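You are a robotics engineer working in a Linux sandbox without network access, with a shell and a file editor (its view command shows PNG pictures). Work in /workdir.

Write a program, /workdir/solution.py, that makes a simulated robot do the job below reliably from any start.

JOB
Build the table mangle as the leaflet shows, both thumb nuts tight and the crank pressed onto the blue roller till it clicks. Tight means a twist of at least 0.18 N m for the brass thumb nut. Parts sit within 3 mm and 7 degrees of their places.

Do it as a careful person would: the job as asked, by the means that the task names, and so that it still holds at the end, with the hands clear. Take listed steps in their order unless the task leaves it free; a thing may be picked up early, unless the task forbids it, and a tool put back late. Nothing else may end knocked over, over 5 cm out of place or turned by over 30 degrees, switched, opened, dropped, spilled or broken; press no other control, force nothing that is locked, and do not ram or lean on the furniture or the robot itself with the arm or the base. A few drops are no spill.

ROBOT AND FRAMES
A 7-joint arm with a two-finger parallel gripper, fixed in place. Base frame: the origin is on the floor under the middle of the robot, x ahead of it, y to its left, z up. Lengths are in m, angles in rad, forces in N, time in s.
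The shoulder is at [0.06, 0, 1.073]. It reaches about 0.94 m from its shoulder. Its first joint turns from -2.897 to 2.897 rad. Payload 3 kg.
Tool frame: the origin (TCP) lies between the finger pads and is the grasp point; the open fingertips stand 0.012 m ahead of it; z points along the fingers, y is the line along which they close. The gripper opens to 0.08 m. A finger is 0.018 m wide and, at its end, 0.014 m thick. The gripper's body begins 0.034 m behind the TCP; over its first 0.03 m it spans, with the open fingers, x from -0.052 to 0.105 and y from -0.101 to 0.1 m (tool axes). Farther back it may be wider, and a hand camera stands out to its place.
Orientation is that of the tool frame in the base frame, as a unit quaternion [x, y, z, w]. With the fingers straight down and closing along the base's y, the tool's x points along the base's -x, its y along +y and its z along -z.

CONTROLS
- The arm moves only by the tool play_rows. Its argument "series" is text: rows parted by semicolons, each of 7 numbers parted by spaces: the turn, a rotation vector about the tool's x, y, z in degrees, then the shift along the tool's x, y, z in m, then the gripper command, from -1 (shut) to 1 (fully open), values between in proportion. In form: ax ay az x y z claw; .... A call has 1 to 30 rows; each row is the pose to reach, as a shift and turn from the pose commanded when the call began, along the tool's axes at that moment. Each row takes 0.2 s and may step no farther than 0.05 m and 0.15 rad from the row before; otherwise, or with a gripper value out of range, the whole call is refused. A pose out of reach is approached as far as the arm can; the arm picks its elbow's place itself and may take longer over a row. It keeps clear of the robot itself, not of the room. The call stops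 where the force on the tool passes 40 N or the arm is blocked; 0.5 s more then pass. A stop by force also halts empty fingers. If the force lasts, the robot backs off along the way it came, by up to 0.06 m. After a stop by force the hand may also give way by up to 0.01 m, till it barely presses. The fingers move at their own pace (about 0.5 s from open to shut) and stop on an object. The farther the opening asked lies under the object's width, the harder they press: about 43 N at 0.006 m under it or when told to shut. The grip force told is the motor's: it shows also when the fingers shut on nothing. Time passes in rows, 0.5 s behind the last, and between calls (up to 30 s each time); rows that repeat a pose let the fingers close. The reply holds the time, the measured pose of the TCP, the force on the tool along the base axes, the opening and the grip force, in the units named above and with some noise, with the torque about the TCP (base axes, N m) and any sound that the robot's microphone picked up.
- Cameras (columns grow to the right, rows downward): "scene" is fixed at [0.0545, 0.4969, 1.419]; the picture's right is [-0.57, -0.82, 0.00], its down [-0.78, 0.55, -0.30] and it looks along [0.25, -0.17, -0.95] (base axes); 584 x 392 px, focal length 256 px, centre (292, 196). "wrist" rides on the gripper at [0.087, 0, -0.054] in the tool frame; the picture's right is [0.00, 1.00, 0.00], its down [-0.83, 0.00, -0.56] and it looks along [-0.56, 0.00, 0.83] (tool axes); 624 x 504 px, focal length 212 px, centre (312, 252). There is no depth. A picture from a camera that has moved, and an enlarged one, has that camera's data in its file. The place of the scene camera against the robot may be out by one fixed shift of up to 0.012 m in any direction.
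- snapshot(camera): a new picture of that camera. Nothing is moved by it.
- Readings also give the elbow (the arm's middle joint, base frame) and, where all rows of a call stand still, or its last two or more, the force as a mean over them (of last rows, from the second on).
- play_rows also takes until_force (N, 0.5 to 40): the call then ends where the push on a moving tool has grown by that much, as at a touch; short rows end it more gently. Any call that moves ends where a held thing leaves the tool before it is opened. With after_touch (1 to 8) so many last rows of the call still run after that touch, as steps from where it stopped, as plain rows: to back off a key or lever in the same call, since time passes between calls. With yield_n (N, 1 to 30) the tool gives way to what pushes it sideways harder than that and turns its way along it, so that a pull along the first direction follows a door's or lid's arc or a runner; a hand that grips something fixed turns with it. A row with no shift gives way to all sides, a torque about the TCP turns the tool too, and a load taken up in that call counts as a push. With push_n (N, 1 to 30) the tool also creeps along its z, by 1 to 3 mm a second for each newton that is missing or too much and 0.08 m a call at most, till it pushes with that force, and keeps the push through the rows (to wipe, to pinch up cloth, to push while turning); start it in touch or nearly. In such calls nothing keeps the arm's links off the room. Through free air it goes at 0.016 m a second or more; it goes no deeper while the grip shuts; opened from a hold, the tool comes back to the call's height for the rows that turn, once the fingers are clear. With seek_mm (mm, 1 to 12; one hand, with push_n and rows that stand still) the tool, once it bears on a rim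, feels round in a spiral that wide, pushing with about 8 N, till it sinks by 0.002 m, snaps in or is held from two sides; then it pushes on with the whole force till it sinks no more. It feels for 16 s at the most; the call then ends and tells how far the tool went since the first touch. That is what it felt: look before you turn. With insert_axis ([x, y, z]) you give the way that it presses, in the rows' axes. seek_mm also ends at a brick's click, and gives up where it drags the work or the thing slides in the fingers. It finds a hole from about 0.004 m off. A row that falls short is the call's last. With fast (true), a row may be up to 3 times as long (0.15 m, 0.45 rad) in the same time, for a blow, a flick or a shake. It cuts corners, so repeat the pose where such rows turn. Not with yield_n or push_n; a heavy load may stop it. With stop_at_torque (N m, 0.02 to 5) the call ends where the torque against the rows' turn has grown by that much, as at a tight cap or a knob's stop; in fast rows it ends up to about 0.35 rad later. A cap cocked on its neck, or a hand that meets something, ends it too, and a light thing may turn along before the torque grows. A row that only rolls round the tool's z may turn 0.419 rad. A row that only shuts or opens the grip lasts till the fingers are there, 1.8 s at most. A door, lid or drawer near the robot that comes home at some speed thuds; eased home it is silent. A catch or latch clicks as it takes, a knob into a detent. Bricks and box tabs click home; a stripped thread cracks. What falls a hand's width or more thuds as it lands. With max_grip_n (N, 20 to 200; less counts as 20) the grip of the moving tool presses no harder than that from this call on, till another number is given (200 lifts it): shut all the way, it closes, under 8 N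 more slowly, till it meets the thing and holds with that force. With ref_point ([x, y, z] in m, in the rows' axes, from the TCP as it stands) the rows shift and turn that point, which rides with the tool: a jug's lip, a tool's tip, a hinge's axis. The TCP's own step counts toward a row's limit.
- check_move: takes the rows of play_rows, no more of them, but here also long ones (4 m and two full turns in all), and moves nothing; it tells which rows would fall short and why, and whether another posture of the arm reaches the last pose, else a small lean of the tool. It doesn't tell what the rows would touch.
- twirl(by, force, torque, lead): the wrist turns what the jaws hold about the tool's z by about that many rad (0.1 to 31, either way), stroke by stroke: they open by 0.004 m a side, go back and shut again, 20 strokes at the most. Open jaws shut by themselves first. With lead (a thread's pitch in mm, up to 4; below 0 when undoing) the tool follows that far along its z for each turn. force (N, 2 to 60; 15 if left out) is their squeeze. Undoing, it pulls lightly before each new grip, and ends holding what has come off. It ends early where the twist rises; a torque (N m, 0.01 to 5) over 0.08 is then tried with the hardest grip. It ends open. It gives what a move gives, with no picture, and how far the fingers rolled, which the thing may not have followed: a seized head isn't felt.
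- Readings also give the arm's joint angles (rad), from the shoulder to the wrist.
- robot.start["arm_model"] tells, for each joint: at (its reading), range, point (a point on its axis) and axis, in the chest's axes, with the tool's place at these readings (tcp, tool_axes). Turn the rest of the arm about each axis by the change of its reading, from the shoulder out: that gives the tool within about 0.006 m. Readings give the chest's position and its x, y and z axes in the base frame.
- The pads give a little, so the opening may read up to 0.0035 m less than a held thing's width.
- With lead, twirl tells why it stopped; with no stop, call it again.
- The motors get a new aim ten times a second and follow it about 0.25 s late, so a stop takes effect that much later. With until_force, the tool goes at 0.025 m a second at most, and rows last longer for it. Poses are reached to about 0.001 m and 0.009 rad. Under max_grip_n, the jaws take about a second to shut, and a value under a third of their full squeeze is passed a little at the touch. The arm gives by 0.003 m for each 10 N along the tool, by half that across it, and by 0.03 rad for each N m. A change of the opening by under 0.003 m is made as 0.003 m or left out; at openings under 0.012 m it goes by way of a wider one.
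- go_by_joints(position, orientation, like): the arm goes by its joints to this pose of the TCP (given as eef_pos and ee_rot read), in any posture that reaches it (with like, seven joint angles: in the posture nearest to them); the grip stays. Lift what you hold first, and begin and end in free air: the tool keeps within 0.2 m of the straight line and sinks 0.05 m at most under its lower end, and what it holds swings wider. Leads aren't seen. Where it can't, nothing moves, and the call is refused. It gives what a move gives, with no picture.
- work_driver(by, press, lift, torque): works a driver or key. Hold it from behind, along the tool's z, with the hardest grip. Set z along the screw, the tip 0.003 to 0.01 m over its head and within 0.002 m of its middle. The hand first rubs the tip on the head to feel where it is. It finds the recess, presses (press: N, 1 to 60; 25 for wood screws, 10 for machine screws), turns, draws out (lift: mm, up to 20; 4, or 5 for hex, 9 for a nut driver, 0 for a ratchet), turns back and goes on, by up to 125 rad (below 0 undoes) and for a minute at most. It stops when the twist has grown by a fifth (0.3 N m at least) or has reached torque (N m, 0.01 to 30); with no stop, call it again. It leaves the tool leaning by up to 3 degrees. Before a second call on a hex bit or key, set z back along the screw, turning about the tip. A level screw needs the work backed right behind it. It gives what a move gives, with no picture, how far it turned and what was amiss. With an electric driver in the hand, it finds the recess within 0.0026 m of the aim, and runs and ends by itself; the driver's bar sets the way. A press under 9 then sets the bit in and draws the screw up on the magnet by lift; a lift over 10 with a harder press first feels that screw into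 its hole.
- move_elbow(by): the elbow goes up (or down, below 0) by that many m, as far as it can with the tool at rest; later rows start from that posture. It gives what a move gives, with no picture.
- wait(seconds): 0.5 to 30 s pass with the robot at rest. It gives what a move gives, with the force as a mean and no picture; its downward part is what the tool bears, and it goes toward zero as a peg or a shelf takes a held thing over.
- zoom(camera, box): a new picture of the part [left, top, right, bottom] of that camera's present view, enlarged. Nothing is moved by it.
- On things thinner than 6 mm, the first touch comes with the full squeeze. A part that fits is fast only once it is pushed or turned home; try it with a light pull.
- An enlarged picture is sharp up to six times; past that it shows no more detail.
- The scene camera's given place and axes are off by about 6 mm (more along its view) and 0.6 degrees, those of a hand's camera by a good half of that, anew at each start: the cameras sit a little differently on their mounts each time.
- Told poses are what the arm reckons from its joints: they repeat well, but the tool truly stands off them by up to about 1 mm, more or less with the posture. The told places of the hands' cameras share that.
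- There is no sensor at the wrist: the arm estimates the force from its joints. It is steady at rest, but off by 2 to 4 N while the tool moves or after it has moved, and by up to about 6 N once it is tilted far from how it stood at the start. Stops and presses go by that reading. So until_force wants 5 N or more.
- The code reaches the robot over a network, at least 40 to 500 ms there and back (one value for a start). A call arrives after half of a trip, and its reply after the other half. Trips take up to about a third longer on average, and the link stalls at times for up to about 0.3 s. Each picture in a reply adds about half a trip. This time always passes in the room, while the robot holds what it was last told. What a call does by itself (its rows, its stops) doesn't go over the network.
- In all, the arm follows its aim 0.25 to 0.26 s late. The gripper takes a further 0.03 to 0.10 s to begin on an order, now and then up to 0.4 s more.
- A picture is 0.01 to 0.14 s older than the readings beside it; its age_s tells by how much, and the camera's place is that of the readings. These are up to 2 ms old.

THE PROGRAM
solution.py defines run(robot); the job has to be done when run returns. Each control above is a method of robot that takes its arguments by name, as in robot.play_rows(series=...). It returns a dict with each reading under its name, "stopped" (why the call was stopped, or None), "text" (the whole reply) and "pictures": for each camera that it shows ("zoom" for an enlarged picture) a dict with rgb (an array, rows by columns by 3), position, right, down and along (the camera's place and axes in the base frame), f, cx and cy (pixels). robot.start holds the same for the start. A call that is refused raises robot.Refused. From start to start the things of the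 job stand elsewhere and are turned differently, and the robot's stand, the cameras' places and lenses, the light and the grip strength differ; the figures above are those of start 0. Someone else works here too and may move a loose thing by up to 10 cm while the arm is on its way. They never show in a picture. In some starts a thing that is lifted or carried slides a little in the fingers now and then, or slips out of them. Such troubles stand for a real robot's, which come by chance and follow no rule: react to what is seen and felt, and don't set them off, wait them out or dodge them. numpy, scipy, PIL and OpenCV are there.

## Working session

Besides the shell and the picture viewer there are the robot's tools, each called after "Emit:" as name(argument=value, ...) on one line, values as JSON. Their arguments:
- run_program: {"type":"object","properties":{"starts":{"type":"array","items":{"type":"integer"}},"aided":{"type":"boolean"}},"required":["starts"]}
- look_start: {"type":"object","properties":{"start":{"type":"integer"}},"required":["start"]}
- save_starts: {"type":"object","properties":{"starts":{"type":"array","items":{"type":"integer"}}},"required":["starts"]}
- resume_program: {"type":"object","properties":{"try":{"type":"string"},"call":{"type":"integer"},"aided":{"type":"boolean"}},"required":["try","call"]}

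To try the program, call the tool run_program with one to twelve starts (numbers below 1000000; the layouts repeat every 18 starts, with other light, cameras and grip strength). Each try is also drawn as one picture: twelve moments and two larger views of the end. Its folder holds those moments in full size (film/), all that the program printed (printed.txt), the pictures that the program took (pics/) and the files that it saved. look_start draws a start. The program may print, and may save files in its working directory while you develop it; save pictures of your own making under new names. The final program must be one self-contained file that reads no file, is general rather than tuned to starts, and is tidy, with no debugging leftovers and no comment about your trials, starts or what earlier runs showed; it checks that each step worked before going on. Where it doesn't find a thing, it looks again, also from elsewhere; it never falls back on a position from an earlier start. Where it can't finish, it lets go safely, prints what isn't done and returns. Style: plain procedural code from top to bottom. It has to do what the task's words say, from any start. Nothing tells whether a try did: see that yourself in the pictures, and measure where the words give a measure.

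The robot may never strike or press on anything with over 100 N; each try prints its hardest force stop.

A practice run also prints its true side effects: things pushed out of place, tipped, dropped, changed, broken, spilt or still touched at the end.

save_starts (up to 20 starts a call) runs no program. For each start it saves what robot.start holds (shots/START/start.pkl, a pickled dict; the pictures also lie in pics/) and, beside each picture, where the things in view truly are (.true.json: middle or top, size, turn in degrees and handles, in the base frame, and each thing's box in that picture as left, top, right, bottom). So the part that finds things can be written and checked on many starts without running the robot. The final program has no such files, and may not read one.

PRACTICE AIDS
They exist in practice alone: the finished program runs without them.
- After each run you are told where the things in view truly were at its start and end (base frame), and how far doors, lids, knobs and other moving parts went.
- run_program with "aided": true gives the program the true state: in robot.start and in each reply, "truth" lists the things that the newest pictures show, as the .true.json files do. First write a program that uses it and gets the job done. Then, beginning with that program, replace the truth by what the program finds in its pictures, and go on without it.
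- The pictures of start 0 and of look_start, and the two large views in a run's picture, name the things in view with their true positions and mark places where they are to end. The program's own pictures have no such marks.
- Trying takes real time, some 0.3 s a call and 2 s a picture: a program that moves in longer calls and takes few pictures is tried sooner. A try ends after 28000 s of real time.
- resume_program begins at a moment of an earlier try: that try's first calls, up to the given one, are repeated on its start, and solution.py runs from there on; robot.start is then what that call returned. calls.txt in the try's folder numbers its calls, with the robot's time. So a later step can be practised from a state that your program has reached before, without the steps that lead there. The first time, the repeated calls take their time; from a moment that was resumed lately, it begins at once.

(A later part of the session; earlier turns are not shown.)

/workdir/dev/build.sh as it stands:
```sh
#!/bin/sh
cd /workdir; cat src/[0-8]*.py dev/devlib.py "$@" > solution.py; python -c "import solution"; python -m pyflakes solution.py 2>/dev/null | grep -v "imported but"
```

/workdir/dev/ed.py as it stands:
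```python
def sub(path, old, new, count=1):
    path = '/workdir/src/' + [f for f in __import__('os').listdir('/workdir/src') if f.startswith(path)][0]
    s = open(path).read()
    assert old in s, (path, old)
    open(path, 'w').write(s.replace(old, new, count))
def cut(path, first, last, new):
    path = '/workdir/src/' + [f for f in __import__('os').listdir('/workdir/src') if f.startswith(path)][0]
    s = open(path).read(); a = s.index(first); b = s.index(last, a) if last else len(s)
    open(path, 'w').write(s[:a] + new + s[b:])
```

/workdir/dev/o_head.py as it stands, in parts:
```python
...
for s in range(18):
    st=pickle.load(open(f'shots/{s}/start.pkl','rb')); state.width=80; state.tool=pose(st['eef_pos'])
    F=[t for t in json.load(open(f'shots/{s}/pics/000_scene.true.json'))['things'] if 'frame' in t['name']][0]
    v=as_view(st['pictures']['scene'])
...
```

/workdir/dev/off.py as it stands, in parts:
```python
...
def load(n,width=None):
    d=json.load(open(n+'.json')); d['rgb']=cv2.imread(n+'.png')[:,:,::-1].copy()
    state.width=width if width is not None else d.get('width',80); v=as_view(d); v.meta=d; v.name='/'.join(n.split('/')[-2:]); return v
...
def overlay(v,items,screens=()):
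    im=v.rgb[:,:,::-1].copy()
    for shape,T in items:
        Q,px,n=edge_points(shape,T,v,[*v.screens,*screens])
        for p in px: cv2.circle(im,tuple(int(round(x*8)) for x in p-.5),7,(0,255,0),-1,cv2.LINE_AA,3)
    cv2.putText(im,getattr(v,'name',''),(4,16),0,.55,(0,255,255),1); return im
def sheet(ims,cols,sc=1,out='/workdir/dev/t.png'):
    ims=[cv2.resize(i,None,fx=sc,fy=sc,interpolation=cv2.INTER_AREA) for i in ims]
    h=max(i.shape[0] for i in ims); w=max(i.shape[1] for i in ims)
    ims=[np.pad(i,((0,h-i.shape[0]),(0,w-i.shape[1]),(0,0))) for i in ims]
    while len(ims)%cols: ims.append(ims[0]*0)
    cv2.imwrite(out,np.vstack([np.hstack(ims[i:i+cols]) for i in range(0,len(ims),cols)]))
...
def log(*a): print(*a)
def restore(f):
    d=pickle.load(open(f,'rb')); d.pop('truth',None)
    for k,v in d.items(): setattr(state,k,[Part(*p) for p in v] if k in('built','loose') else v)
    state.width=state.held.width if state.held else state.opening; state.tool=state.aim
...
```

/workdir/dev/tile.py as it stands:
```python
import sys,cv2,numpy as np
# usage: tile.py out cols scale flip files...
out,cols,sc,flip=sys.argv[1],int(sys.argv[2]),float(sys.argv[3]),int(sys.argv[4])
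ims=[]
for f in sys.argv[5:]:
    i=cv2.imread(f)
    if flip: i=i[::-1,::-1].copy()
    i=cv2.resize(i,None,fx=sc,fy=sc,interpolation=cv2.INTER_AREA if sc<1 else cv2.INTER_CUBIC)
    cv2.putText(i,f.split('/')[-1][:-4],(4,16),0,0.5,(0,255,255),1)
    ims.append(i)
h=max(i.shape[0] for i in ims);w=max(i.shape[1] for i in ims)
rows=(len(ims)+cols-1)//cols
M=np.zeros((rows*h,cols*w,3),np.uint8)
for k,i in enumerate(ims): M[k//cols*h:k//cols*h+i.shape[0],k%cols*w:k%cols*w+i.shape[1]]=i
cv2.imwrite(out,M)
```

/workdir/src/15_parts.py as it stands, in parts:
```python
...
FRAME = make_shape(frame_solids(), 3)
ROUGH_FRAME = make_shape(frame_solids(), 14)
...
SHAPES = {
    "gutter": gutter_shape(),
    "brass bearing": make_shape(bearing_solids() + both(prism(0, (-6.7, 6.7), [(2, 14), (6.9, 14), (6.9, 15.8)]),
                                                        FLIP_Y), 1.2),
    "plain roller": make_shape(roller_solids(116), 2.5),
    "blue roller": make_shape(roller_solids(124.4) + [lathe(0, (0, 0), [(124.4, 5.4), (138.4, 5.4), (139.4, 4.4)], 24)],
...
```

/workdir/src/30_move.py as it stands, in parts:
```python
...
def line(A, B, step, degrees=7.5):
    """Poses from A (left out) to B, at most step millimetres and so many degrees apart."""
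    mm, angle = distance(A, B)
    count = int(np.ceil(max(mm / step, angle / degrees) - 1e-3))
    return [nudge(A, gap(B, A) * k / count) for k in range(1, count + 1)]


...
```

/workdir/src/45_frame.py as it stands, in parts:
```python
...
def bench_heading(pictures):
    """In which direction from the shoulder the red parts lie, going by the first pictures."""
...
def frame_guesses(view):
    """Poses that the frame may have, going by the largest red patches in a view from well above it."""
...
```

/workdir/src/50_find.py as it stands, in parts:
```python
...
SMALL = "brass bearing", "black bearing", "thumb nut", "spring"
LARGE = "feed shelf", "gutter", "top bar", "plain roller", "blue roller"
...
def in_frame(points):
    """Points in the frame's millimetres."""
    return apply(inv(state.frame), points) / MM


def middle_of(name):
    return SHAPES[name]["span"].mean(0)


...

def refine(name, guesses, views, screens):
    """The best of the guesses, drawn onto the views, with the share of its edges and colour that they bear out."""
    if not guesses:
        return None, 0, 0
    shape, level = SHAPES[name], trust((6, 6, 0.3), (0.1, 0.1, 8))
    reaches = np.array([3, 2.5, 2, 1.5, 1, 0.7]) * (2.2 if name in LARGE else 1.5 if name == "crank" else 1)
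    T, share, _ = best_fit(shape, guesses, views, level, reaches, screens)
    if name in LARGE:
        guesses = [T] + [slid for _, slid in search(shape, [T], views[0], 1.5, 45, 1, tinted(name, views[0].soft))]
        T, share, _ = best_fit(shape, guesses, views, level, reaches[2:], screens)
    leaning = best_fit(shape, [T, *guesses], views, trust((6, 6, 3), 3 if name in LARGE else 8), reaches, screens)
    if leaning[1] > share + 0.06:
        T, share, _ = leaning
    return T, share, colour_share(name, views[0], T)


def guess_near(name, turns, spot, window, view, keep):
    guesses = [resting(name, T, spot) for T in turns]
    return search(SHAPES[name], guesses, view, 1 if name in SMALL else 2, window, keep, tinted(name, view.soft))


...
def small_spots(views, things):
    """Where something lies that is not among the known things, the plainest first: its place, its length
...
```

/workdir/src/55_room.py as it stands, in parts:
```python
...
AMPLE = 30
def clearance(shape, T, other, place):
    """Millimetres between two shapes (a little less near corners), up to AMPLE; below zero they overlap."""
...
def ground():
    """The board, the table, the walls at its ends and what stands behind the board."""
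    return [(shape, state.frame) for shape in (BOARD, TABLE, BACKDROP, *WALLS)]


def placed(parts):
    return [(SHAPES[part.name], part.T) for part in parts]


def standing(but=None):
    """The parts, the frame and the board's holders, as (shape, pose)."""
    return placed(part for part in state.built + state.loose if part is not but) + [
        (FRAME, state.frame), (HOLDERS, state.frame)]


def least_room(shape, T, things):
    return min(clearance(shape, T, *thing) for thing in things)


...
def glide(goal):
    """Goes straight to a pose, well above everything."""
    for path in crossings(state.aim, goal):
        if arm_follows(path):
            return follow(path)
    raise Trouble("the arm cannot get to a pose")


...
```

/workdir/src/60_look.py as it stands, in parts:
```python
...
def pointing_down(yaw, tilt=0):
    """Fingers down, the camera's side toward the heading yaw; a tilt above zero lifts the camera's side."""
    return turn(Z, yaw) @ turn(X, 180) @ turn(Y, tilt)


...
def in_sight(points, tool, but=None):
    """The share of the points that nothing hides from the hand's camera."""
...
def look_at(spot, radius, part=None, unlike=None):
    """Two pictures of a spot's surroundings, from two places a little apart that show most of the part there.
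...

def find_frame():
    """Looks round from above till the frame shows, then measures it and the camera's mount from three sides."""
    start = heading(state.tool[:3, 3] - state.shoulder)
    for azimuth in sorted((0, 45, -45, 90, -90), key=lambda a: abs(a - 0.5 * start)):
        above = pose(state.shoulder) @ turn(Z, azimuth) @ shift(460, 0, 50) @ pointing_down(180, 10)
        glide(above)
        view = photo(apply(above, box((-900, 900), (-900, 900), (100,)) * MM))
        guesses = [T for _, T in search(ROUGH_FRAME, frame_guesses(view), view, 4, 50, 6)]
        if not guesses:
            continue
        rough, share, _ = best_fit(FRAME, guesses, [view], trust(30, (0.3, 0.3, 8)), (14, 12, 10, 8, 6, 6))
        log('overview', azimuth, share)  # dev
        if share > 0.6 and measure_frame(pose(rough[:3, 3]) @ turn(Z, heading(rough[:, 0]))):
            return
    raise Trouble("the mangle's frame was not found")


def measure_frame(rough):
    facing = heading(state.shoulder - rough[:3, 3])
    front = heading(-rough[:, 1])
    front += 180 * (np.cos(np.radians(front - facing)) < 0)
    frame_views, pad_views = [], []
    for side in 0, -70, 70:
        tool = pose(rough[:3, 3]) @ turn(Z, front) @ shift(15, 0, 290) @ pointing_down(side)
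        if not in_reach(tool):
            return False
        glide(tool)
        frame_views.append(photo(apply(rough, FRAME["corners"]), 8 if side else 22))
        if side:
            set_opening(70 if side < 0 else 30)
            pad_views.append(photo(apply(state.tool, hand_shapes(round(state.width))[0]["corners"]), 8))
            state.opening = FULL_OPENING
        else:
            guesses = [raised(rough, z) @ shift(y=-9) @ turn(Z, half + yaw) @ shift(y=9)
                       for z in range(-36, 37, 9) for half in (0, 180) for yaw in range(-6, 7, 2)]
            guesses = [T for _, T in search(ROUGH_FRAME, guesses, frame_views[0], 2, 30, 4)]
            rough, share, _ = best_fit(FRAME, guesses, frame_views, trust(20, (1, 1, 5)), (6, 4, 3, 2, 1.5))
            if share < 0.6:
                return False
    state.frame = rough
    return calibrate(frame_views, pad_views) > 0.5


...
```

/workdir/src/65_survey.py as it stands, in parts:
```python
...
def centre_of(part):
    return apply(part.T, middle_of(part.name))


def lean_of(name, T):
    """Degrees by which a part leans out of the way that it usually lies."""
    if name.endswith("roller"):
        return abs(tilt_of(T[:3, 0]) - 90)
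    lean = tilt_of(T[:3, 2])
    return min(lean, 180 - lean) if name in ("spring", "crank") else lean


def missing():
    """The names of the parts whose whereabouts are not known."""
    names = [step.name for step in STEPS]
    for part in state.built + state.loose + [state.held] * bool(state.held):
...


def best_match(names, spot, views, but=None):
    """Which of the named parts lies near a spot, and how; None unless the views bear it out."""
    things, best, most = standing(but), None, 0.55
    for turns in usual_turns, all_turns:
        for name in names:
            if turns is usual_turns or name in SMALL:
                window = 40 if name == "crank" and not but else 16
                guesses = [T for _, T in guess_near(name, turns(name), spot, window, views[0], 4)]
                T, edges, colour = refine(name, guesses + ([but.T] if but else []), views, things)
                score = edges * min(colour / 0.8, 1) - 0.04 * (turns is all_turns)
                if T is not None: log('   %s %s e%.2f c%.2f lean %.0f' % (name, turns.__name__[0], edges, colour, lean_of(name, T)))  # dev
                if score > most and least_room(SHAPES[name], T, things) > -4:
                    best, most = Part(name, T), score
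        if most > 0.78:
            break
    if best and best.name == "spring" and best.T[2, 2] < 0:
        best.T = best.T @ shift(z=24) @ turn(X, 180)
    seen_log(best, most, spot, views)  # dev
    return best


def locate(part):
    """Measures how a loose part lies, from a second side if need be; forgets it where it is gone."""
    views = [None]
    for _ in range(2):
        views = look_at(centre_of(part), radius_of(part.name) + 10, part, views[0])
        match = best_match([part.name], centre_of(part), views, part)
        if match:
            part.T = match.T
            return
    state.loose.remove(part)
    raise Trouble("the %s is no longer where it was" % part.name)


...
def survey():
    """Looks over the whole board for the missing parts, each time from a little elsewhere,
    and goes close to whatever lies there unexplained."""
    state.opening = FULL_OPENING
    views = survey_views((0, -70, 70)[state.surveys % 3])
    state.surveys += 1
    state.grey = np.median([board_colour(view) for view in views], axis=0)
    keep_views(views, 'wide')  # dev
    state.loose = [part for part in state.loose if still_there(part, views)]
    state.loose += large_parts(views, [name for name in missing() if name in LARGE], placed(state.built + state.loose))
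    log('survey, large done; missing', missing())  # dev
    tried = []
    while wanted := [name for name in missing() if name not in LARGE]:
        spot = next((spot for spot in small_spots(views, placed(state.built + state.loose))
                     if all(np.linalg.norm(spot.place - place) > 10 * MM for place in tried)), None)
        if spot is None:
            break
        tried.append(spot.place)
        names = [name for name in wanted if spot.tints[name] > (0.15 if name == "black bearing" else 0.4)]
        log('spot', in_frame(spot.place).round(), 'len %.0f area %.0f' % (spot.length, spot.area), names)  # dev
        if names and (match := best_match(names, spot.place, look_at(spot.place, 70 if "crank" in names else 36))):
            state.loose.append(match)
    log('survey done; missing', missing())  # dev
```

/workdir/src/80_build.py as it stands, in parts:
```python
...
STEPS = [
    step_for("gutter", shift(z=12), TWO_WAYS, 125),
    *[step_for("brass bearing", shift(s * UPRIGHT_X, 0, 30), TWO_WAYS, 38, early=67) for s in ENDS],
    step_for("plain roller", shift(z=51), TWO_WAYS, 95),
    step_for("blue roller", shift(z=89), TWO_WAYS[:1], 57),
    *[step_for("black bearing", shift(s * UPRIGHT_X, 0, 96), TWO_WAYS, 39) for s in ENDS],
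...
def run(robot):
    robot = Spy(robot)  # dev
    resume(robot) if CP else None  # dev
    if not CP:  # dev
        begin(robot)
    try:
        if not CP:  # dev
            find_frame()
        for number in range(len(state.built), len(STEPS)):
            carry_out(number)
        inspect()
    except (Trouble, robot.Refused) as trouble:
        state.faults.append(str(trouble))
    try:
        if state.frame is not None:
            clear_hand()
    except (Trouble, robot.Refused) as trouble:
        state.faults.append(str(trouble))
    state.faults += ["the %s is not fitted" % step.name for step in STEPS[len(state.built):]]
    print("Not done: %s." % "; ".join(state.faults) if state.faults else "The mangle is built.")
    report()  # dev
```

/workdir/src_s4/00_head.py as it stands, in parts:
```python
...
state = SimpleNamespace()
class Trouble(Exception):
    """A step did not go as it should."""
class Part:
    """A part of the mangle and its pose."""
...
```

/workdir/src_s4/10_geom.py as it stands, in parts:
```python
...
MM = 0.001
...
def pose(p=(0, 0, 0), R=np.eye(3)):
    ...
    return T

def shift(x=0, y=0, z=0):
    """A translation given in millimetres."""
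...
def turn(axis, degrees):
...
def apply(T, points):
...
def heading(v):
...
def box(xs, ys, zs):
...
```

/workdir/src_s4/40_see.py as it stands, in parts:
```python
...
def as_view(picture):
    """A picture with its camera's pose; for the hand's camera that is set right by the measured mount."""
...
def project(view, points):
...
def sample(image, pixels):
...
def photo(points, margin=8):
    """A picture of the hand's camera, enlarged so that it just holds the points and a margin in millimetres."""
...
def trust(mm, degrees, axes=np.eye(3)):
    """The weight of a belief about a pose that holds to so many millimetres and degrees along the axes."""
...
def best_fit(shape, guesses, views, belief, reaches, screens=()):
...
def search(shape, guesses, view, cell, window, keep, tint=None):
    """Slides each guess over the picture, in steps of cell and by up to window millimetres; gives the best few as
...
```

View /workdir/dev/t.png

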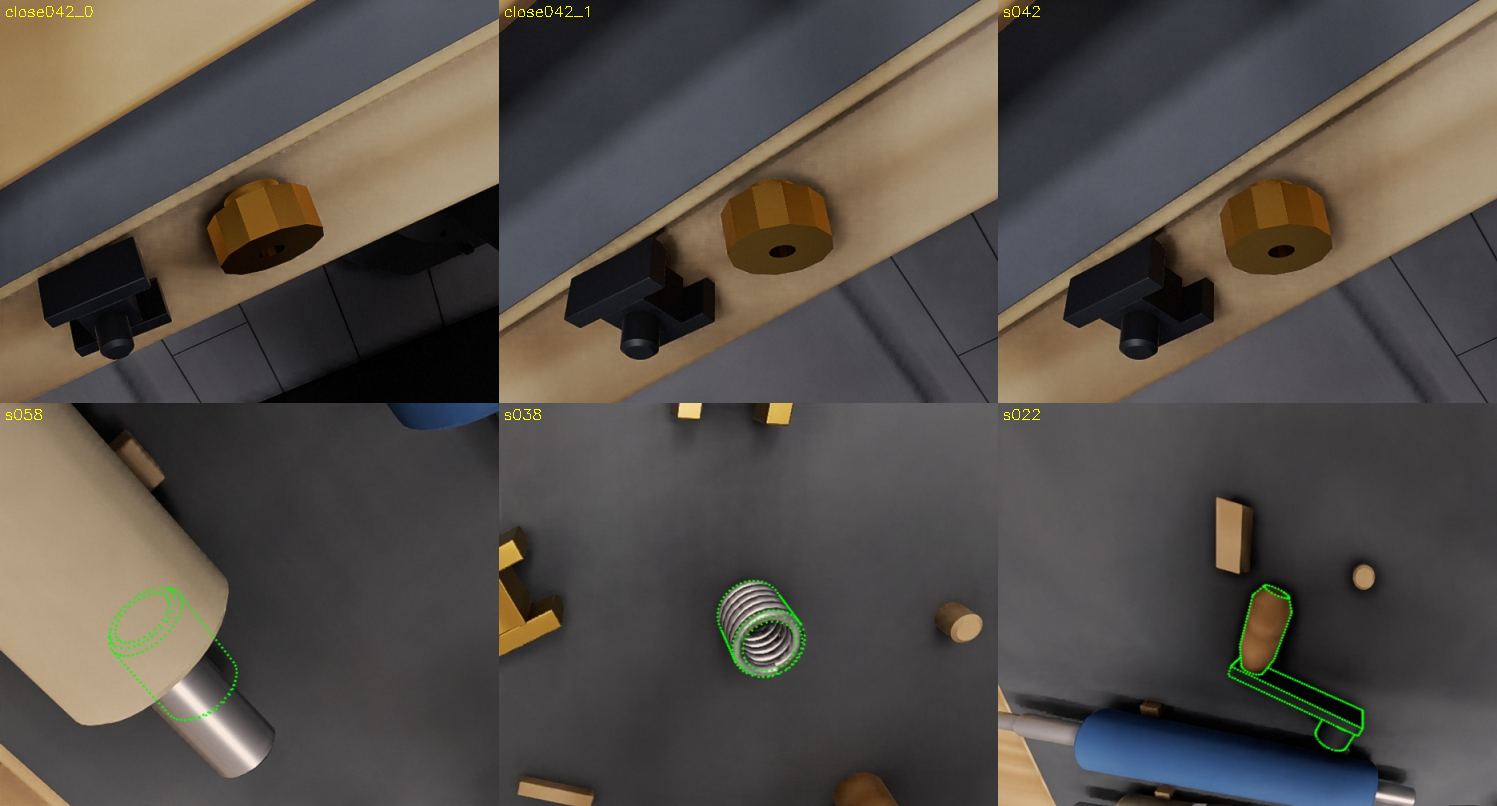

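```bash
cd /workdir && python - <<'EOF'
exec(open('/workdir/dev/ed.py').read())
cut('60', 'def find_frame', 'def measure_frame', '''def find_frame():
    """Looks down on the bench till the frame shows, then measures it and the camera's mount from three sides."""
    bench = bench_heading(state.robot.start["pictures"])
    for aside, out in (0, 440), (18, 390), (-18, 390), (0, 480), (40, 310), (-40, 310):
        above = pose(state.shoulder) @ turn(Z, bench + aside) @ shift(out, 0, 50) @ pointing_down(180, out / 20 - 12)
        glide(above)
        view = photo(apply(above, box((-900, 900), (-900, 900), (100,)) * MM))
        guesses = [T for _, T in search(ROUGH_FRAME, frame_guesses(view), view, 4, 50, 6)]
        if not guesses:
            continue
        rough, share, _ = best_fit(FRAME, guesses, [view], trust(30, (0.3, 0.3, 8)), (14, 12, 10, 8, 6, 6))
        log('overview', bench, aside, share)  # dev
        if share > 0.6 and measure_frame(pose(rough[:3, 3]) @ turn(Z, heading(rough[:, 0]))):
            return
    state.frame = None
    raise Trouble("the mangle's frame was not found")


''')
cut('65', 'def best_match', 'def locate', '''def at_heights(name, T, view):
    """Poses that look alike in a view: the part a little higher or lower on its line of sight."""
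    ray = apply(T, middle_of(name)) - view.camera[:3, 3]
    return [pose(ray / ray[2] * mm * MM) @ T for mm in (0, -4, 4, -8, 8)]


def plausible(part, views, but):
    """Whether a part could lie there: mostly in sight, not in another part and not sunk in the ground."""
    shape = SHAPES[part.name]
    points = apply(part.T, shape["skin"][::1 + len(shape["skin"]) // 40])
    others = placed(other for other in state.built + state.loose if other is not but)
    return (max(in_sight(points, view.tool, but) for view in views) > 0.6
            and least_room(shape, part.T, ground()[:2] + others) > -3.5)


def best_match(names, spot, views, but=None):
    """Which of the named parts lies near a spot, and how, with the share of it that the views bear out."""
    best, most = None, 0.5
    for turns in usual_turns, all_turns:
        for name in names if turns is usual_turns else set(names) & set(SMALL):
            window = 40 if name == "crank" and not but else 16
            guesses = [T for _, T in guess_near(name, turns(name), spot, window, views[0], 4)]
            if turns is all_turns:
                guesses = [T for view in views for _, guess in guess_near(name, turns(name), spot, window, view, 5)
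                           for T in at_heights(name, guess, view)]
            T, edges, colour = refine(name, guesses + ([but.T] if but else []), views, standing(but))
            score = edges * min(colour / 0.8, 1) - 0.04 * (turns is all_turns)
            if T is not None: log('   %s %s e%.2f c%.2f lean %.0f' % (name, turns.__name__[0], edges, colour, lean_of(name, T)), plausible(Part(name, T), views, but))  # dev
            if score > most and plausible(Part(name, T), views, but):
                best, most = Part(name, T), score
        if most > 0.78:
            break
    if best and best.name == "spring" and best.T[2, 2] < 0:
        best.T = best.T @ shift(z=24) @ turn(X, 180)
    seen_log(best, most, spot, views)  # dev
    return best, most


''')
sub('65', '''            guesses = [T for _, T in guess_near(name, turns(name), spot, window, views[0], 4)]
            if turns is all_turns:
''', '''            if turns is usual_turns:
                guesses = [T for _, T in guess_near(name, turns(name), spot, window, views[0], 4)]
            else:
''')
sub('65', "for name in names if turns is usual_turns else set(names) & set(SMALL):", "for name in [name for name in names if turns is usual_turns or name in SMALL]:")
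sub('65', '''        match = best_match([part.name], centre_of(part), views, part)
        if match:
            part.T = match.T
            return
''', '''        match, score = best_match([part.name], centre_of(part), views, part)
        if score > 0.58:
            part.T = match.T
            return
''')
cut('65', '    tried = []', None, '''    tried, doubtful = [], []
    while wanted := [name for name in missing() if name not in LARGE]:
        spot = next((spot for spot in small_spots(views, placed(state.built + state.loose))
                     if all(np.linalg.norm(spot.place - place) > 10 * MM for place in tried)), None)
        if spot is None:
            break
        tried.append(spot.place)
        names = [name for name in wanted if spot.tints[name] > (0.15 if name == "black bearing" else 0.4)]
        log('spot', in_frame(spot.place).round(), 'len %.0f area %.0f' % (spot.length, spot.area), names)  # dev
        if names:
            match, score = best_match(names, spot.place, look_at(spot.place, 70 if "crank" in names else 36))
            if match:
                (state.loose if score > 0.68 else doubtful).append(match)
    for match in doubtful:
        if match.name in missing() and least_room(SHAPES[match.name], match.T, placed(state.loose)) > -3:
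            state.loose.append(match)
    log('survey done; missing', missing())  # dev
''')
sub('55', "    return min(clearance(shape, T, *thing) for thing in things)", "    return min([AMPLE] + [clearance(shape, T, *thing) for thing in things])")
EOF
cat >> dev/off.py <<'EOF'
def seen_log(*a): pass
def show(*a): pass
def keep_views(*a): pass
def built_log(*a): pass
def checkpoint(*a): pass
EOF
cat > dev/o_m.py <<'EOF'
exec(open('/workdir/dev/off.py').read())
# usage: o_m.py rundir call names x y z [prefix]
d,c=sys.argv[1],int(sys.argv[2]); restore(f'{d}/cp{c:03d}.pkl'); V=[load(f'{d}/close{c:03d}_{i}') for i in (0,1)]
spot=apply(state.frame,np.array(sys.argv[4:7],float)*MM); t=time.time()
m,s=best_match(sys.argv[3].split(','),spot,V); print(m and m.name,s,m and in_frame(centre_of(m)),time.time()-t)
sheet([overlay(v,placed([m]) if m else []) for v in V],2,1)
EOF
python dev/o_m.py runs/027_start3 58 spring 222 1 8; grep -h -B4 -E "match (None|.* 0\.[56])" runs/027_start0/log.txt runs/027_start2/log.txt | grep -A4 spot | cut -c1-140| head -70; python dev/o_m.py runs/027_start2 42 "thumb nut" -277 -295 -1
```

```text
   spring u e0.52 c0.95 lean 0 False
   spring a e0.71 c0.86 lean 85 False
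None 0.5 None 3.689793586730957
[35] spot [-422. -170.   -1.] len 27 area 305 ['thumb nut', 'crank']
[39]    thumb nut u e0.35 c1.00 lean 0
[39]    crank u e0.42 c1.00 lean 11
[39]    thumb nut a e0.41 c1.00 lean 27
[39] match None 0.55 [-422. -170.   -1.] None truth thumb nut T42 [ 1.2 -2.3 -2. ]
--
[47] spot [-391. -118.    8.] len 27 area 225 ['black bearing', 'spring']
[51]    black bearing u e0.94 c0.99 lean 0
[51]    spring u e0.33 c0.97 lean 0
[51] match black bearing 0.94 [-401. -114.   12.] lean 0 truth black bearing T0 [ 0.6 -0.2  0.1]
--
--
[55] spot [-174.  -60.    8.] len 32 area 147 ['spring']
[59]    spring u e0.84 c0.91 lean 0
[59]    spring a e0.76 c0.88 lean 31
[59] match None 0.55 [-174.  -60.    8.] None truth spring T0 [-1.4  3.4 -4. ]
[59] spot [209.   4.   8.] len 26 area 61 ['spring']
[63]    spring u e0.38 c0.96 lean 0
[63]    spring a e0.74 c0.92 lean 80
[63] match None 0.55 [209.   4.   8.] None truth plain roller T90 [-81.3  67.8 -11. ]
--
--
[104] spot [-168.  -60.    8.] len 33 area 144 ['spring']
[108]    spring u e0.82 c0.90 lean 0
[108]    spring a e0.84 c0.89 lean 3
[108] match None 0.55 [-168.  -60.    8.] None truth spring T0 [ 3.  -1.5 -4. ]
[108] spot [207.   5.   8.] len 27 area 66 ['spring']
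[112]    spring u e0.39 c0.97 lean 3
[112]    spring a e0.60 c0.92 lean 76
[112] match None 0.55 [207.   5.   8.] None truth plain roller T90 [-82.1  70.2 -11. ]
[112] spot [208. -72.   8.] len 32 area 61 ['spring']
[116]    spring u e0.39 c0.93 lean 0
[116]    spring a e0.52 c0.90 lean 26
[116] match None 0.55 [208. -72.   8.] None truth blue roller T90 [-90.2  75.9 -11. ]
[116] survey done; missing ['spring']
--
[148] spot [-179.  -55.    8.] len 30 area 146 ['spring']
[152]    spring u e0.83 c0.87 lean 2
[152]    spring a e0.83 c0.87 lean 1
[152] match None 0.55 [-179.  -55.    8.] None truth spring T0 [-1.4 10.2 -4. ]
[152] survey done; missing ['spring']
--
[183] spot [-170.  -61.    8.] len 32 area 147 ['spring']
[187]    spring u e0.81 c0.89 lean 0
[187]    spring a e0.83 c0.89 lean 3
[187] match None 0.55 [-170.  -61.    8.] None truth spring T0 [ 1.2 -0.5 -4. ]
[187] spot [208.   5.   8.] len 29 area 56 ['spring']
[191]    spring u e0.31 c0.82 lean 11
[191]    spring a e0.57 c0.95 lean 16
[191] match None 0.55 [208.   5.   8.] None truth plain roller T90 [-81.5  69.7 -11. ]
[191] survey done; missing ['spring']
--
[205] spot [-168.  -61.    8.] len 33 area 142 ['spring']
[209]    spring u e0.82 c0.89 lean 0
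[209]    spring a e0.84 c0.88 lean 11
[209] match None 0.55 [-168.  -61.    8.] None truth spring T0 [ 2.7 -1.5 -4. ]
[209] spot [215.   1.   8.] len 50 area 90 ['spring']
[213]    spring u e0.14 c0.88 lean 0
[213]    spring a e0.63 c0.93 lean 76
[213] match None 0.55 [215.   1.   8.] None truth plain roller T90 [-78.8  61.2 -11. ]
[213] spot [207. -71.   8.] len 35 area 56 ['spring']
[216] elbow 0.014 [ 0.8   0.7  -0.31  1.75  0.29  0.73  1.38] [ 0.3 -0.2  0.3 -0.2  0.1  0.3]
[218]    spring u e0.45 c0.90 lean 4
[218]    spring a e0.49 c0.99 lean 88
[218] match None 0.55 [207. -71.   8.] None truth blue roller T90 [-90.8  77.2 -11. ]
--
[232] spot [-174.  -61.    8.] len 40 area 163 ['spring']
[236]    spring u e0.79 c0.90 lean 0
[236]    spring a e0.80 c0.90 lean 2
[236] match None 0.55 [-174.  -61.    8.] None truth spring T0 [-1.4  2.6 -4. ]
   thumb nut u e0.38 c1.00 lean 0 True
   thumb nut a e0.86 c1.00 lean 44 True
thumb nut 0.8249678162248187 [-273.9  -294.29    1.64] 4.40902853012085
```

```bash
cd /workdir && python - <<'EOF'
exec(open('/workdir/dev/ed.py').read())
sub('65', "score = edges * min(colour / 0.8, 1) - 0.04 * (turns is all_turns)", "score = edges * min(colour / 0.8, 1)")
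sub('65', "if score > most and plausible(Part(name, T), views, but):", "if score > most + lead_of(name) * bool(best and turns is all_turns) and plausible(Part(name, T), views, but):")
sub('50', "if leaning[1] > share + 0.06:", "if leaning[1] > share + lead_of(name):")
sub('50', "def refine(", '''def lead_of(name):
    """How much better an odd pose has to fit than the usual one; a spring's coils offer edges everywhere."""
    return 0.14 if name == "spring" else 0.06


def refine(''')
sub('80', '''    state.faults += ["the %s is not fitted" % step.name for step in STEPS[len(state.built):]]
''', '''    if len(state.built) < len(STEPS):
        state.faults.append("still to be fitted: " + ", ".join(step.name for step in STEPS[len(state.built):]))
''')
EOF
dev/build.sh
```

```text
(no output)
```

Emit:
run_program(starts=[3,0,2,11], aided=true)

```text
start 3: the program ran to its end; ended at 373 s after 170 calls; force stops 0; side effects: none; picture: runs/028_start3/film.png
truly, at the start (base frame, m): table mangle frame middle [0.491, 0.515, 0.808], turned -44.0 degrees; mangle gutter middle [0.352, 0.359, 0.737], turned 11.0 degrees; plain roller middle [0.731, 0.31, 0.748], turned -132.0 degrees; drive roller middle [0.687, 0.248, 0.748], turned -136.0 degrees; brass bearing middle [0.287, 0.526, 0.736], turned -123.0 degrees; black bearing middle [0.288, 0.452, 0.741], turned 23.0 degrees; coil spring middle [0.332, 0.596, 0.741], turned -44.0 degrees; brass bearing middle [0.268, 0.6, 0.736], turned -3.0 degrees; black bearing middle [0.164, 0.458, 0.741], turned 76.0 degrees; coil spring middle [0.231, 0.545, 0.741], turned 175.0 degrees; mangle top bar middle [0.316, 0.716, 0.742], turned -44.0 degrees; feed shelf middle [0.095, 0.562, 0.757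], turned 157.0 degrees; brass thumb nut middle [0.149, 0.667, 0.737], turned -179.0 degrees; brass thumb nut middle [0.153, 0.731, 0.737], turned -170.0 degrees; black roller crank middle [0.611, 0.23, 0.739], turned -56.0 degrees; grey work board middle [0.44, 0.42, 0.732], turned -44.0 degrees
truly, at the end (base frame, m): table mangle frame middle [0.491, 0.515, 0.808], turned -44.0 degrees; mangle gutter middle [0.497, 0.521, 0.749], turned -45.0 degrees; plain roller middle [0.731, 0.31, 0.748], turned -132.0 degrees; drive roller middle [0.687, 0.248, 0.748], turned -136.0 degrees; brass bearing middle [0.425, 0.591, 0.766], turned 136.0 degrees; black bearing middle [0.288, 0.452, 0.741], turned 23.0 degrees; coil spring middle [0.332, 0.596, 0.741], turned -44.0 degrees; brass bearing middle [0.568, 0.451, 0.766], turned -44.0 degrees; black bearing middle [0.164, 0.458, 0.741], turned 76.0 degrees; coil spring middle [0.231, 0.545, 0.741], turned 175.0 degrees; mangle top bar middle [0.316, 0.716, 0.742], turned -44.0 degrees; feed shelf middle [0.095, 0.562, 0.757], turned 157.0 degrees; brass thumb nut middle [0.149, 0.667, 0.737], turned -179.0 degrees; brass thumb nut middle [0.153, 0.731, 0.737], turned -170.0 degrees; black roller crank middle [0.611, 0.23, 0.739], turned -56.0 degrees; grey work board middle [0.44, 0.42, 0.732], turned -44.0 degrees
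Trying again: the hand cannot get at the plain roller.
Trying again: the hand cannot get at the plain roller.
Trying again: the hand cannot get at the plain roller.
Trying again: the hand cannot get at the plain roller.
Trying again: the hand cannot get at the plain roller.
Trying again: the hand cannot get at the plain roller.
Trying again: the hand cannot get at the plain roller.
Trying again: the hand cannot get at the plain roller.
Not done: the plain roller could not be fitted; still to be fitted: plain roller, blue roller, black bearing, black bearing, spring, spring, top bar, thumb nut, thumb nut, crank, feed shelf.

start 0: the program ran to its end; ended at 427 s after 174 calls; force stops 0; side effects: none; picture: runs/028_start0/film.png
truly, at the start (base frame, m): table mangle frame middle [0.483, 0.525, 0.808], turned -45.0 degrees; mangle gutter middle [0.407, 0.332, 0.737], turned -172.0 degrees; plain roller middle [0.721, 0.318, 0.748], turned -133.0 degrees; drive roller middle [0.676, 0.257, 0.748], turned -137.0 degrees; brass bearing middle [0.231, 0.585, 0.736], turned 159.0 degrees; black bearing middle [0.153, 0.683, 0.745], turned 179.0 degrees; coil spring middle [0.325, 0.608, 0.741], turned -45.0 degrees; brass bearing middle [0.226, 0.409, 0.736], turned 44.0 degrees; black bearing middle [0.124, 0.734, 0.741], turned 31.0 degrees; coil spring middle [0.081, 0.653, 0.741], turned 24.0 degrees; mangle top bar middle [0.298, 0.759, 0.742], turned -39.0 degrees; feed shelf middle [0.148, 0.559, 0.757], turned -45.0 degrees; brass thumb nut middle [0.069, 0.711, 0.73], turned 50.0 degrees; brass thumb nut middle [0.302, 0.552, 0.737], turned -6.0 degrees; black roller crank middle [0.508, 0.134, 0.74], turned -172.0 degrees
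truly, at the end (base frame, m): table mangle frame middle [0.483, 0.525, 0.808], turned -45.0 degrees; mangle gutter middle [0.489, 0.531, 0.749], turned 135.0 degrees; plain roller middle [0.721, 0.318, 0.748], turned -133.0 degrees; drive roller middle [0.676, 0.257, 0.748], turned -137.0 degrees; brass bearing middle [0.56, 0.461, 0.766], turned 135.0 degrees; black bearing middle [0.153, 0.683, 0.745], turned 179.0 degrees; coil spring middle [0.325, 0.608, 0.741], turned -45.0 degrees; brass bearing middle [0.418, 0.603, 0.766], turned -45.0 degrees; black bearing middle [0.124, 0.734, 0.741], turned 31.0 degrees; coil spring middle [0.081, 0.653, 0.741], turned 24.0 degrees; mangle top bar middle [0.298, 0.759, 0.742], turned -39.0 degrees; feed shelf middle [0.148, 0.559, 0.757], turned -45.0 degrees; brass thumb nut middle [0.069, 0.711, 0.73], turned 50.0 degrees; brass thumb nut middle [0.302, 0.552, 0.737], turned -6.0 degrees; black roller crank middle [0.508, 0.134, 0.74], turned -172.0 degrees; grey work board middle [0.431, 0.431, 0.732], turned -45.0 degrees
Trying again: the hand cannot get at the plain roller.
Trying again: the hand cannot get at the plain roller.
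Trying again: the hand cannot get at the plain roller.
Trying again: the hand cannot get at the plain roller.
Trying again: the hand cannot get at the plain roller.
Trying again: the hand cannot get at the plain roller.
Trying again: the hand cannot get at the plain roller.
Trying again: the hand cannot get at the plain roller.
Not done: the plain roller could not be fitted; still to be fitted: plain roller, blue roller, black bearing, black bearing, spring, spring, top bar, thumb nut, thumb nut, crank, feed shelf.

start 2: the program ran to its end; ended at 519 s after 212 calls; force stops 0; side effects: none; picture: runs/028_start2/film.png
truly, at the start (base frame, m): table mangle frame middle [0.613, 0.03, 0.808], turned -90.0 degrees; mangle gutter middle [0.453, 0.087, 0.737], turned 82.0 degrees; plain roller middle [0.635, -0.285, 0.748], turned -178.0 degrees; drive roller middle [0.56, -0.296, 0.748], turned 178.0 degrees; brass bearing middle [0.363, 0.004, 0.736], turned 67.0 degrees; black bearing middle [0.325, 0.349, 0.736], turned 176.0 degrees; coil spring middle [0.56, 0.2, 0.741], turned -90.0 degrees; brass bearing middle [0.466, 0.297, 0.736], turned 45.0 degrees; black bearing middle [0.462, 0.423, 0.741], turned 167.0 degrees; coil spring middle [0.468, 0.242, 0.741], turned 78.0 degrees; mangle top bar middle [0.635, 0.295, 0.742], turned -90.0 degrees; feed shelf middle [0.4, 0.29, 0.757], turned -90.0 degrees; brass thumb nut middle [0.327, 0.304, 0.73], turned 99.0 degrees; brass thumb nut middle [0.545, 0.427, 0.737], turned -25.0 degrees; black roller crank middle [0.49, -0.093, 0.739], turned 7.0 degrees; grey work board middle [0.51, 0.0, 0.732], turned -90.0 degrees
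truly, at the end (base frame, m): table mangle frame middle [0.613, 0.03, 0.808], turned -90.0 degrees; mangle gutter middle [0.622, 0.03, 0.749], turned -90.0 degrees; plain roller middle [0.635, -0.285, 0.748], turned -178.0 degrees; drive roller middle [0.56, -0.296, 0.748], turned 178.0 degrees; brass bearing middle [0.622, 0.13, 0.766], turned -90.0 degrees; black bearing middle [0.325, 0.349, 0.736], turned 176.0 degrees; coil spring middle [0.56, 0.2, 0.741], turned -90.0 degrees; brass bearing middle [0.622, -0.07, 0.766], turned -91.0 degrees; black bearing middle [0.462, 0.423, 0.741], turned 167.0 degrees; coil spring middle [0.468, 0.242, 0.741], turned 78.0 degrees; mangle top bar middle [0.635, 0.295, 0.742], turned -90.0 degrees; feed shelf middle [0.381, 0.08, 0.757], turned 90.0 degrees; brass thumb nut middle [0.327, 0.304, 0.73], turned 99.0 degrees; brass thumb nut middle [0.545, 0.427, 0.737], turned -25.0 degrees; black roller crank middle [0.49, -0.093, 0.739], turned 7.0 degrees; grey work board middle [0.51, 0.0, 0.732], turned -90.0 degrees
Trying again: the brass bearing is no longer where it was.
Trying again: the hand cannot get at the plain roller.
Trying again: the hand cannot get at the plain roller.
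Trying again: the hand cannot get at the plain roller.
Trying again: the hand cannot get at the plain roller.
Trying again: the hand cannot get at the plain roller.
Trying again: the hand cannot get at the plain roller.
Trying again: the hand cannot get at the plain roller.
Trying again: the hand cannot get at the plain roller.
Not done: the plain roller could not be fitted; still to be fitted: plain roller, blue roller, black bearing, black bearing, spring, spring, top bar, thumb nut, thumb nut, crank, feed shelf.

start 11: the program ran to its end; ended at 304 s after 144 calls; force stops 0; side effects: none; picture: runs/028_start11/film.png
truly, at the start (base frame, m): table mangle frame middle [0.411, -0.459, 0.808], turned -135.0 degrees; mangle gutter middle [0.187, -0.447, 0.737], turned 72.0 degrees; plain roller middle [0.203, -0.696, 0.748], turned 136.0 degrees; drive roller middle [0.142, -0.651, 0.748], turned 133.0 degrees; brass bearing middle [0.233, -0.232, 0.732], turned 60.0 degrees; black bearing middle [0.562, -0.056, 0.741], turned -135.0 degrees; coil spring middle [0.495, -0.301, 0.741], turned -135.0 degrees; brass bearing middle [0.486, -0.171, 0.736], turned 36.0 degrees; black bearing middle [0.695, -0.148, 0.738], turned 104.0 degrees; coil spring middle [0.443, -0.019, 0.728], turned 46.0 degrees; mangle top bar middle [0.615, -0.288, 0.742], turned -135.0 degrees; feed shelf middle [0.414, -0.15, 0.757], turned 47.0 degrees; brass thumb nut middle [0.514, -0.133, 0.737], turned 172.0 degrees; brass thumb nut middle [0.434, -0.27, 0.737], turned 142.0 degrees; black roller crank middle [0.047, -0.629, 0.739], turned -32.0 degrees
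truly, at the end (base frame, m): table mangle frame middle [0.411, -0.459, 0.808], turned -135.0 degrees; mangle gutter middle [0.417, -0.467, 0.749], turned 45.0 degrees; plain roller middle [0.203, -0.696, 0.748], turned 136.0 degrees; drive roller middle [0.142, -0.651, 0.748], turned 133.0 degrees; brass bearing middle [0.261, -0.28, 0.736], turned -60.0 degrees; black bearing middle [0.562, -0.056, 0.741], turned -135.0 degrees; coil spring middle [0.495, -0.301, 0.741], turned -135.0 degrees; brass bearing middle [0.488, -0.395, 0.766], turned -135.0 degrees; black bearing middle [0.695, -0.148, 0.738], turned 104.0 degrees; coil spring middle [0.443, -0.019, 0.728], turned 46.0 degrees; mangle top bar middle [0.615, -0.288, 0.742], turned -135.0 degrees; feed shelf middle [0.414, -0.15, 0.757], turned 47.0 degrees; brass thumb nut middle [0.514, -0.133, 0.737], turned 172.0 degrees; brass thumb nut middle [0.434, -0.27, 0.737], turned 142.0 degrees; black roller crank middle [0.047, -0.629, 0.739], turned -32.0 degrees; grey work board middle [0.318, -0.407, 0.732], turned -135.0 degrees
Trying again: the fingers met something on their way in.
Trying again: no clear way was found.
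Trying again: no clear way was found.
Trying again: no clear way was found.
Trying again: no clear way was found.
Trying again: no clear way was found.
Trying again: no clear way was found.
Trying again: no clear way was found.
Not done: the brass bearing could not be fitted; still to be fitted: brass bearing, plain roller, blue roller, black bearing, black bearing, spring, spring, top bar, thumb nut, thumb nut, crank, feed shelf.
```

```bash
cd /workdir && grep -h -A12 '"mangle leaflet"' shots/1/pics/000_*.true.json | tr -d ' \n' | cut -c1-400; echo; cat > dev/o_leaf.py <<'EOF'
exec(open('/workdir/dev/off.py').read())
ims=[]
for s in range(18):
    st=pickle.load(open(f'shots/{s}/start.pkl','rb')); p=st['pictures']['scene']
    F=[t for t in json.load(open(f'shots/{s}/pics/000_scene.true.json'))['things'] if 'frame' in t['name']][0]
    fr=pose([*F['centre'][:2],.729])@turn(Z,F['yaw'])@shift(0,9,0)
    state.width=80; v=as_view(p)
    xs=np.arange(-600,650,2.5); ys=np.arange(300,-50,-2.5)
    P=np.stack(np.meshgrid(xs,ys),-1); P=np.concatenate([P,np.full_like(P[...,:1],-9)],-1)*MM
    im=sample(v.rgb,project(v,apply(fr,P)))[:,:,::-1].copy()
    for y in (100,150): cv2.line(im,(0,int((300-y)/2.5)),(620,int((300-y)/2.5)),(0,255,0),1)
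    cv2.putText(im,str(s),(4,16),0,.55,(0,255,255),2); ims.append(im)
sheet(ims,3,1)
EOF
python dev/o_leaf.py; grep -B14 -m1 TROUBLE runs/028_start11/log.txt | cut -c1-190;  grep -B6 -A12 -m1 TROUBLE runs/028_start2/log.txt | cut -c1-190
```

```text
{"time_s":0.0,"things":[{"name":"tablemangleframe","centre":[0.518,0.49,0.808],"size":[0.236,0.118,0.158],"yaw":-45.0,"tilt":0,"foot_top_z":[0.729,0.887],"box":[309,77,404,210]},{"name":"manglegutter","centre":[0.458,0.24,0.737],"size":[0.184,0.056,0.016],"yaw":46.0,"tilt":0,"foot_top_z":[0.729,0.745],"box":[246,216,338,276]},{"name":"plainroller","centre":[0.757,0.283,0.748],"size":[0.038,0.038,0

[98] in hand 0.89/0.89 w 22.8 [-0.8 -0.1 -0.2 -0.1 -0.   0.2] [-1.1 -0.  -0.1 -0.4 -0.9  0. ]
[99] seat room 4.3
[102] in hand 0.90/0.90 w 22.8 [-0.  0. -0.  0.  0.  0.] [ 0.   0.  -0.2 -0.1 -0.9  0.1]
[103] frame here 0.79 [ 0.1  0.9  0.4  0.  -0.1 -0. ]
[108] feel 47.6 left -0.7 F [-0.8 -1.4  0.8] None [ 0.4  0.4 -0.7 -0.2 -0.   0. ]
[114] SITS brass bearing 0.85 [ 0.4 -0.2 -0.2] 1.3 truth [ 0.3  0.1 -0.9] T0 frame [1.5 0.2 0.3]
[114] CHECKPOINT cpu 95
[114] ===== 2 brass bearing
[118]    brass bearing u e0.91 c0.99 lean 23 True
[118] match brass bearing 0.91 [ -33. -296.    4.] lean 23 truth brass bearing T23 [-1.1 -0.3  1.1]
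[118] grip brass bearing [0 0 7] [1. 0. 0.] tilt 10 37
[121] hover fit 0.92 [ 0.7  0.7 -0.4  0.1  0.3 -0.6]
[123]    TEXT stopped in row 8: the force on the tool changed by as much as was asked; the commanded pose now lies on the row's line, as far along as the tool got
[123] feel 30.0 left 2.3 F [-0.5 -0.5  0.9] stopped in row 8: the force on the tool  [ 0.2 -0.3  2.3  0.1  0.1  0. ]
[123] TROUBLE the fingers met something on their way in
[132] put down feed shelf [ -50.5  -239.92   53.15] tilt 0 lean 0 tested 5
[135] feel 20.0 left -0.2 F [-0.5  0.8 -0.1] None [-0.1 -0.1 -0.2  0.1  0.2 -0.2]
[141]    brass bearing u e0.88 c0.97 lean 0 True
[141] match brass bearing 0.88 [-267. -155.    8.] lean 0 truth brass bearing T0 [-0.1  0.7  0.8]
[141] grip brass bearing [0 0 7] [0. 1. 0.] tilt 0 41.8
[143] hover fit 0.09 [ 0.3  0.   0.  -0.   0.  -0.3]
[143] TROUBLE the brass bearing is no longer where it was
[143] CHECKPOINT cpu 118
[149]    still top bar 0.94 1.00 0.2
[149]    still plain roller 0.88 0.94 0.6
[149]    still blue roller 0.88 0.87 0.6
[149]    still black bearing 0.88 0.87 1.2
[149]    still thumb nut 0.91 0.99 1.3
[149]    still black bearing 0.88 1.00 1.0
[149]    still thumb nut 0.90 1.00 1.5
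[149]    still spring 0.86 0.98 0.8
[149]    still crank 0.87 1.00 0.6
[149]    still spring 0.87 1.00 0.4
[149]    still feed shelf 0.94 1.00 3.6
```

View /workdir/dev/t.png

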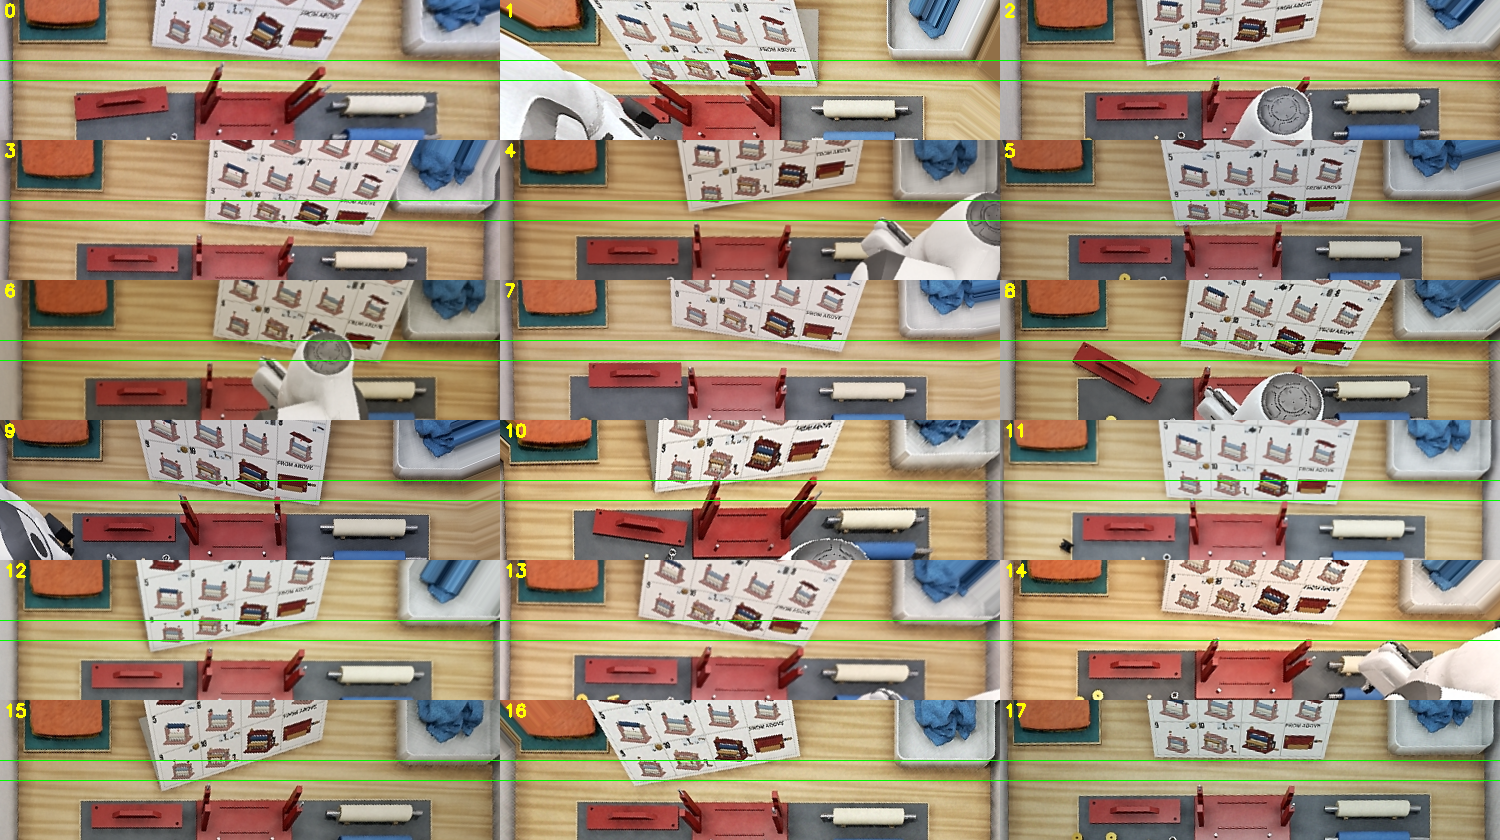

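```bash
cd /workdir && python - <<'EOF'
import json,glob
for f in sorted(glob.glob('shots/*/pics/*.true.json')):
    for t in json.load(open(f))['things']:
        if not any(k in t['name'] for k in ('frame','gutter','roller','bearing','spring','top bar','shelf','nut','board')): print(f,t)
EOF
python dev/tile.py dev/t.png 3 0.8 0 runs/028_start3/pics/002_zoom.png runs/028_start0/pics/002_zoom.png runs/028_start11/pics/002_zoom.png runs/028_start3/wide018_?.png;  sed -n '/^\[123\] TROUBLE/,/^\[150/p' runs/028_start11/log.txt | cut -c1-190 | head -30
```

```text
shots/1/pics/000_scene.true.json {'name': 'mangle leaflet', 'centre': [0.647, 0.624, 0.853], 'size': [0.42, 0.193, 0.265], 'yaw': -46.0, 'tilt': 0, 'foot_top_z': [0.72, 0.985], 'box': [346, 0, 548, 220]}
shots/1/pics/000_wrist.true.json {'name': 'mangle leaflet', 'centre': [0.647, 0.624, 0.853], 'size': [0.42, 0.193, 0.265], 'yaw': -46.0, 'tilt': 0, 'foot_top_z': [0.72, 0.985], 'box': [320, 199, 624, 428]}
shots/14/pics/000_scene.true.json {'name': 'mangle leaflet', 'centre': [0.554, 0.642, 0.853], 'size': [0.42, 0.193, 0.265], 'yaw': -49.0, 'tilt': 0, 'foot_top_z': [0.72, 0.985], 'box': [158, 0, 319, 143]}
shots/14/pics/000_wrist.true.json {'name': 'mangle leaflet', 'centre': [0.554, 0.642, 0.853], 'size': [0.42, 0.193, 0.265], 'yaw': -49.0, 'tilt': 0, 'foot_top_z': [0.72, 0.985], 'box': [391, 156, 624, 427]}
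[123] TROUBLE the fingers met something on their way in
[123] CHECKPOINT cpu 97
[129]    brass bearing u e0.92 c0.99 lean 23 True
[129] match brass bearing 0.92 [ -33. -296.    3.] lean 23 truth brass bearing T23 [-1.2 -0.1  0.8]
[129] grip brass bearing [0 0 7] [1. 0. 0.] tilt 10 37
[132] hover fit 0.90 [ 0.4  0.3  0.6 -0.5  0.4 -0.9]
[134] feel 30.0 left -0.2 F [-0.1 -0.4  2.7] None [ 0.2 -1.  -0.2 -0.2  0.2  0.3]
[135] gripped w 22.8 of 23.0 F [ 0.  -0.5  2.5] [-0.8  0.5 -0.1  0.3 -0.1 -0.2]
[136] in hand 0.88/0.91 w 22.8 [-0.5  0.2  0.1 -0.2  0.1 -0.4] [-0.6  0.2  0.3 -0.3  0.9 -0.5]
[137] put down brass bearing [ -18.02 -240.66   16.19] tilt 32 lean 1 tested 1
[139] feel 20.0 left 0.1 F [-1.1 -0.1  2.4] None [ 0.3 -0.7  0.1 -0.1  0.2  0.2]
[141] TROUBLE no clear way was found
[141] CHECKPOINT cpu 103
[141] TROUBLE no clear way was found
[141] CHECKPOINT cpu 104
[141] TROUBLE no clear way was found
[141] CHECKPOINT cpu 105
[141] TROUBLE no clear way was found
[141] CHECKPOINT cpu 107
[141] TROUBLE no clear way was found
[141] CHECKPOINT cpu 108
[141] TROUBLE no clear way was found
[141] CHECKPOINT cpu 110
[141] TROUBLE no clear way was found
[141] CHECKPOINT cpu 111
[142] elbow 0.041 [-1.85  0.32  0.67  2.72  0.96  0.43  0.48] [-0.5  0.1 -0.2  0.2 -0.1  0.2]
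[144] END ['the brass bearing could not be fitted', 'still to be fitted: brass bearing, plain roller, blue roller, black bearing, black bearing, spring, spring, top bar, thumb nut, thumb nut
```

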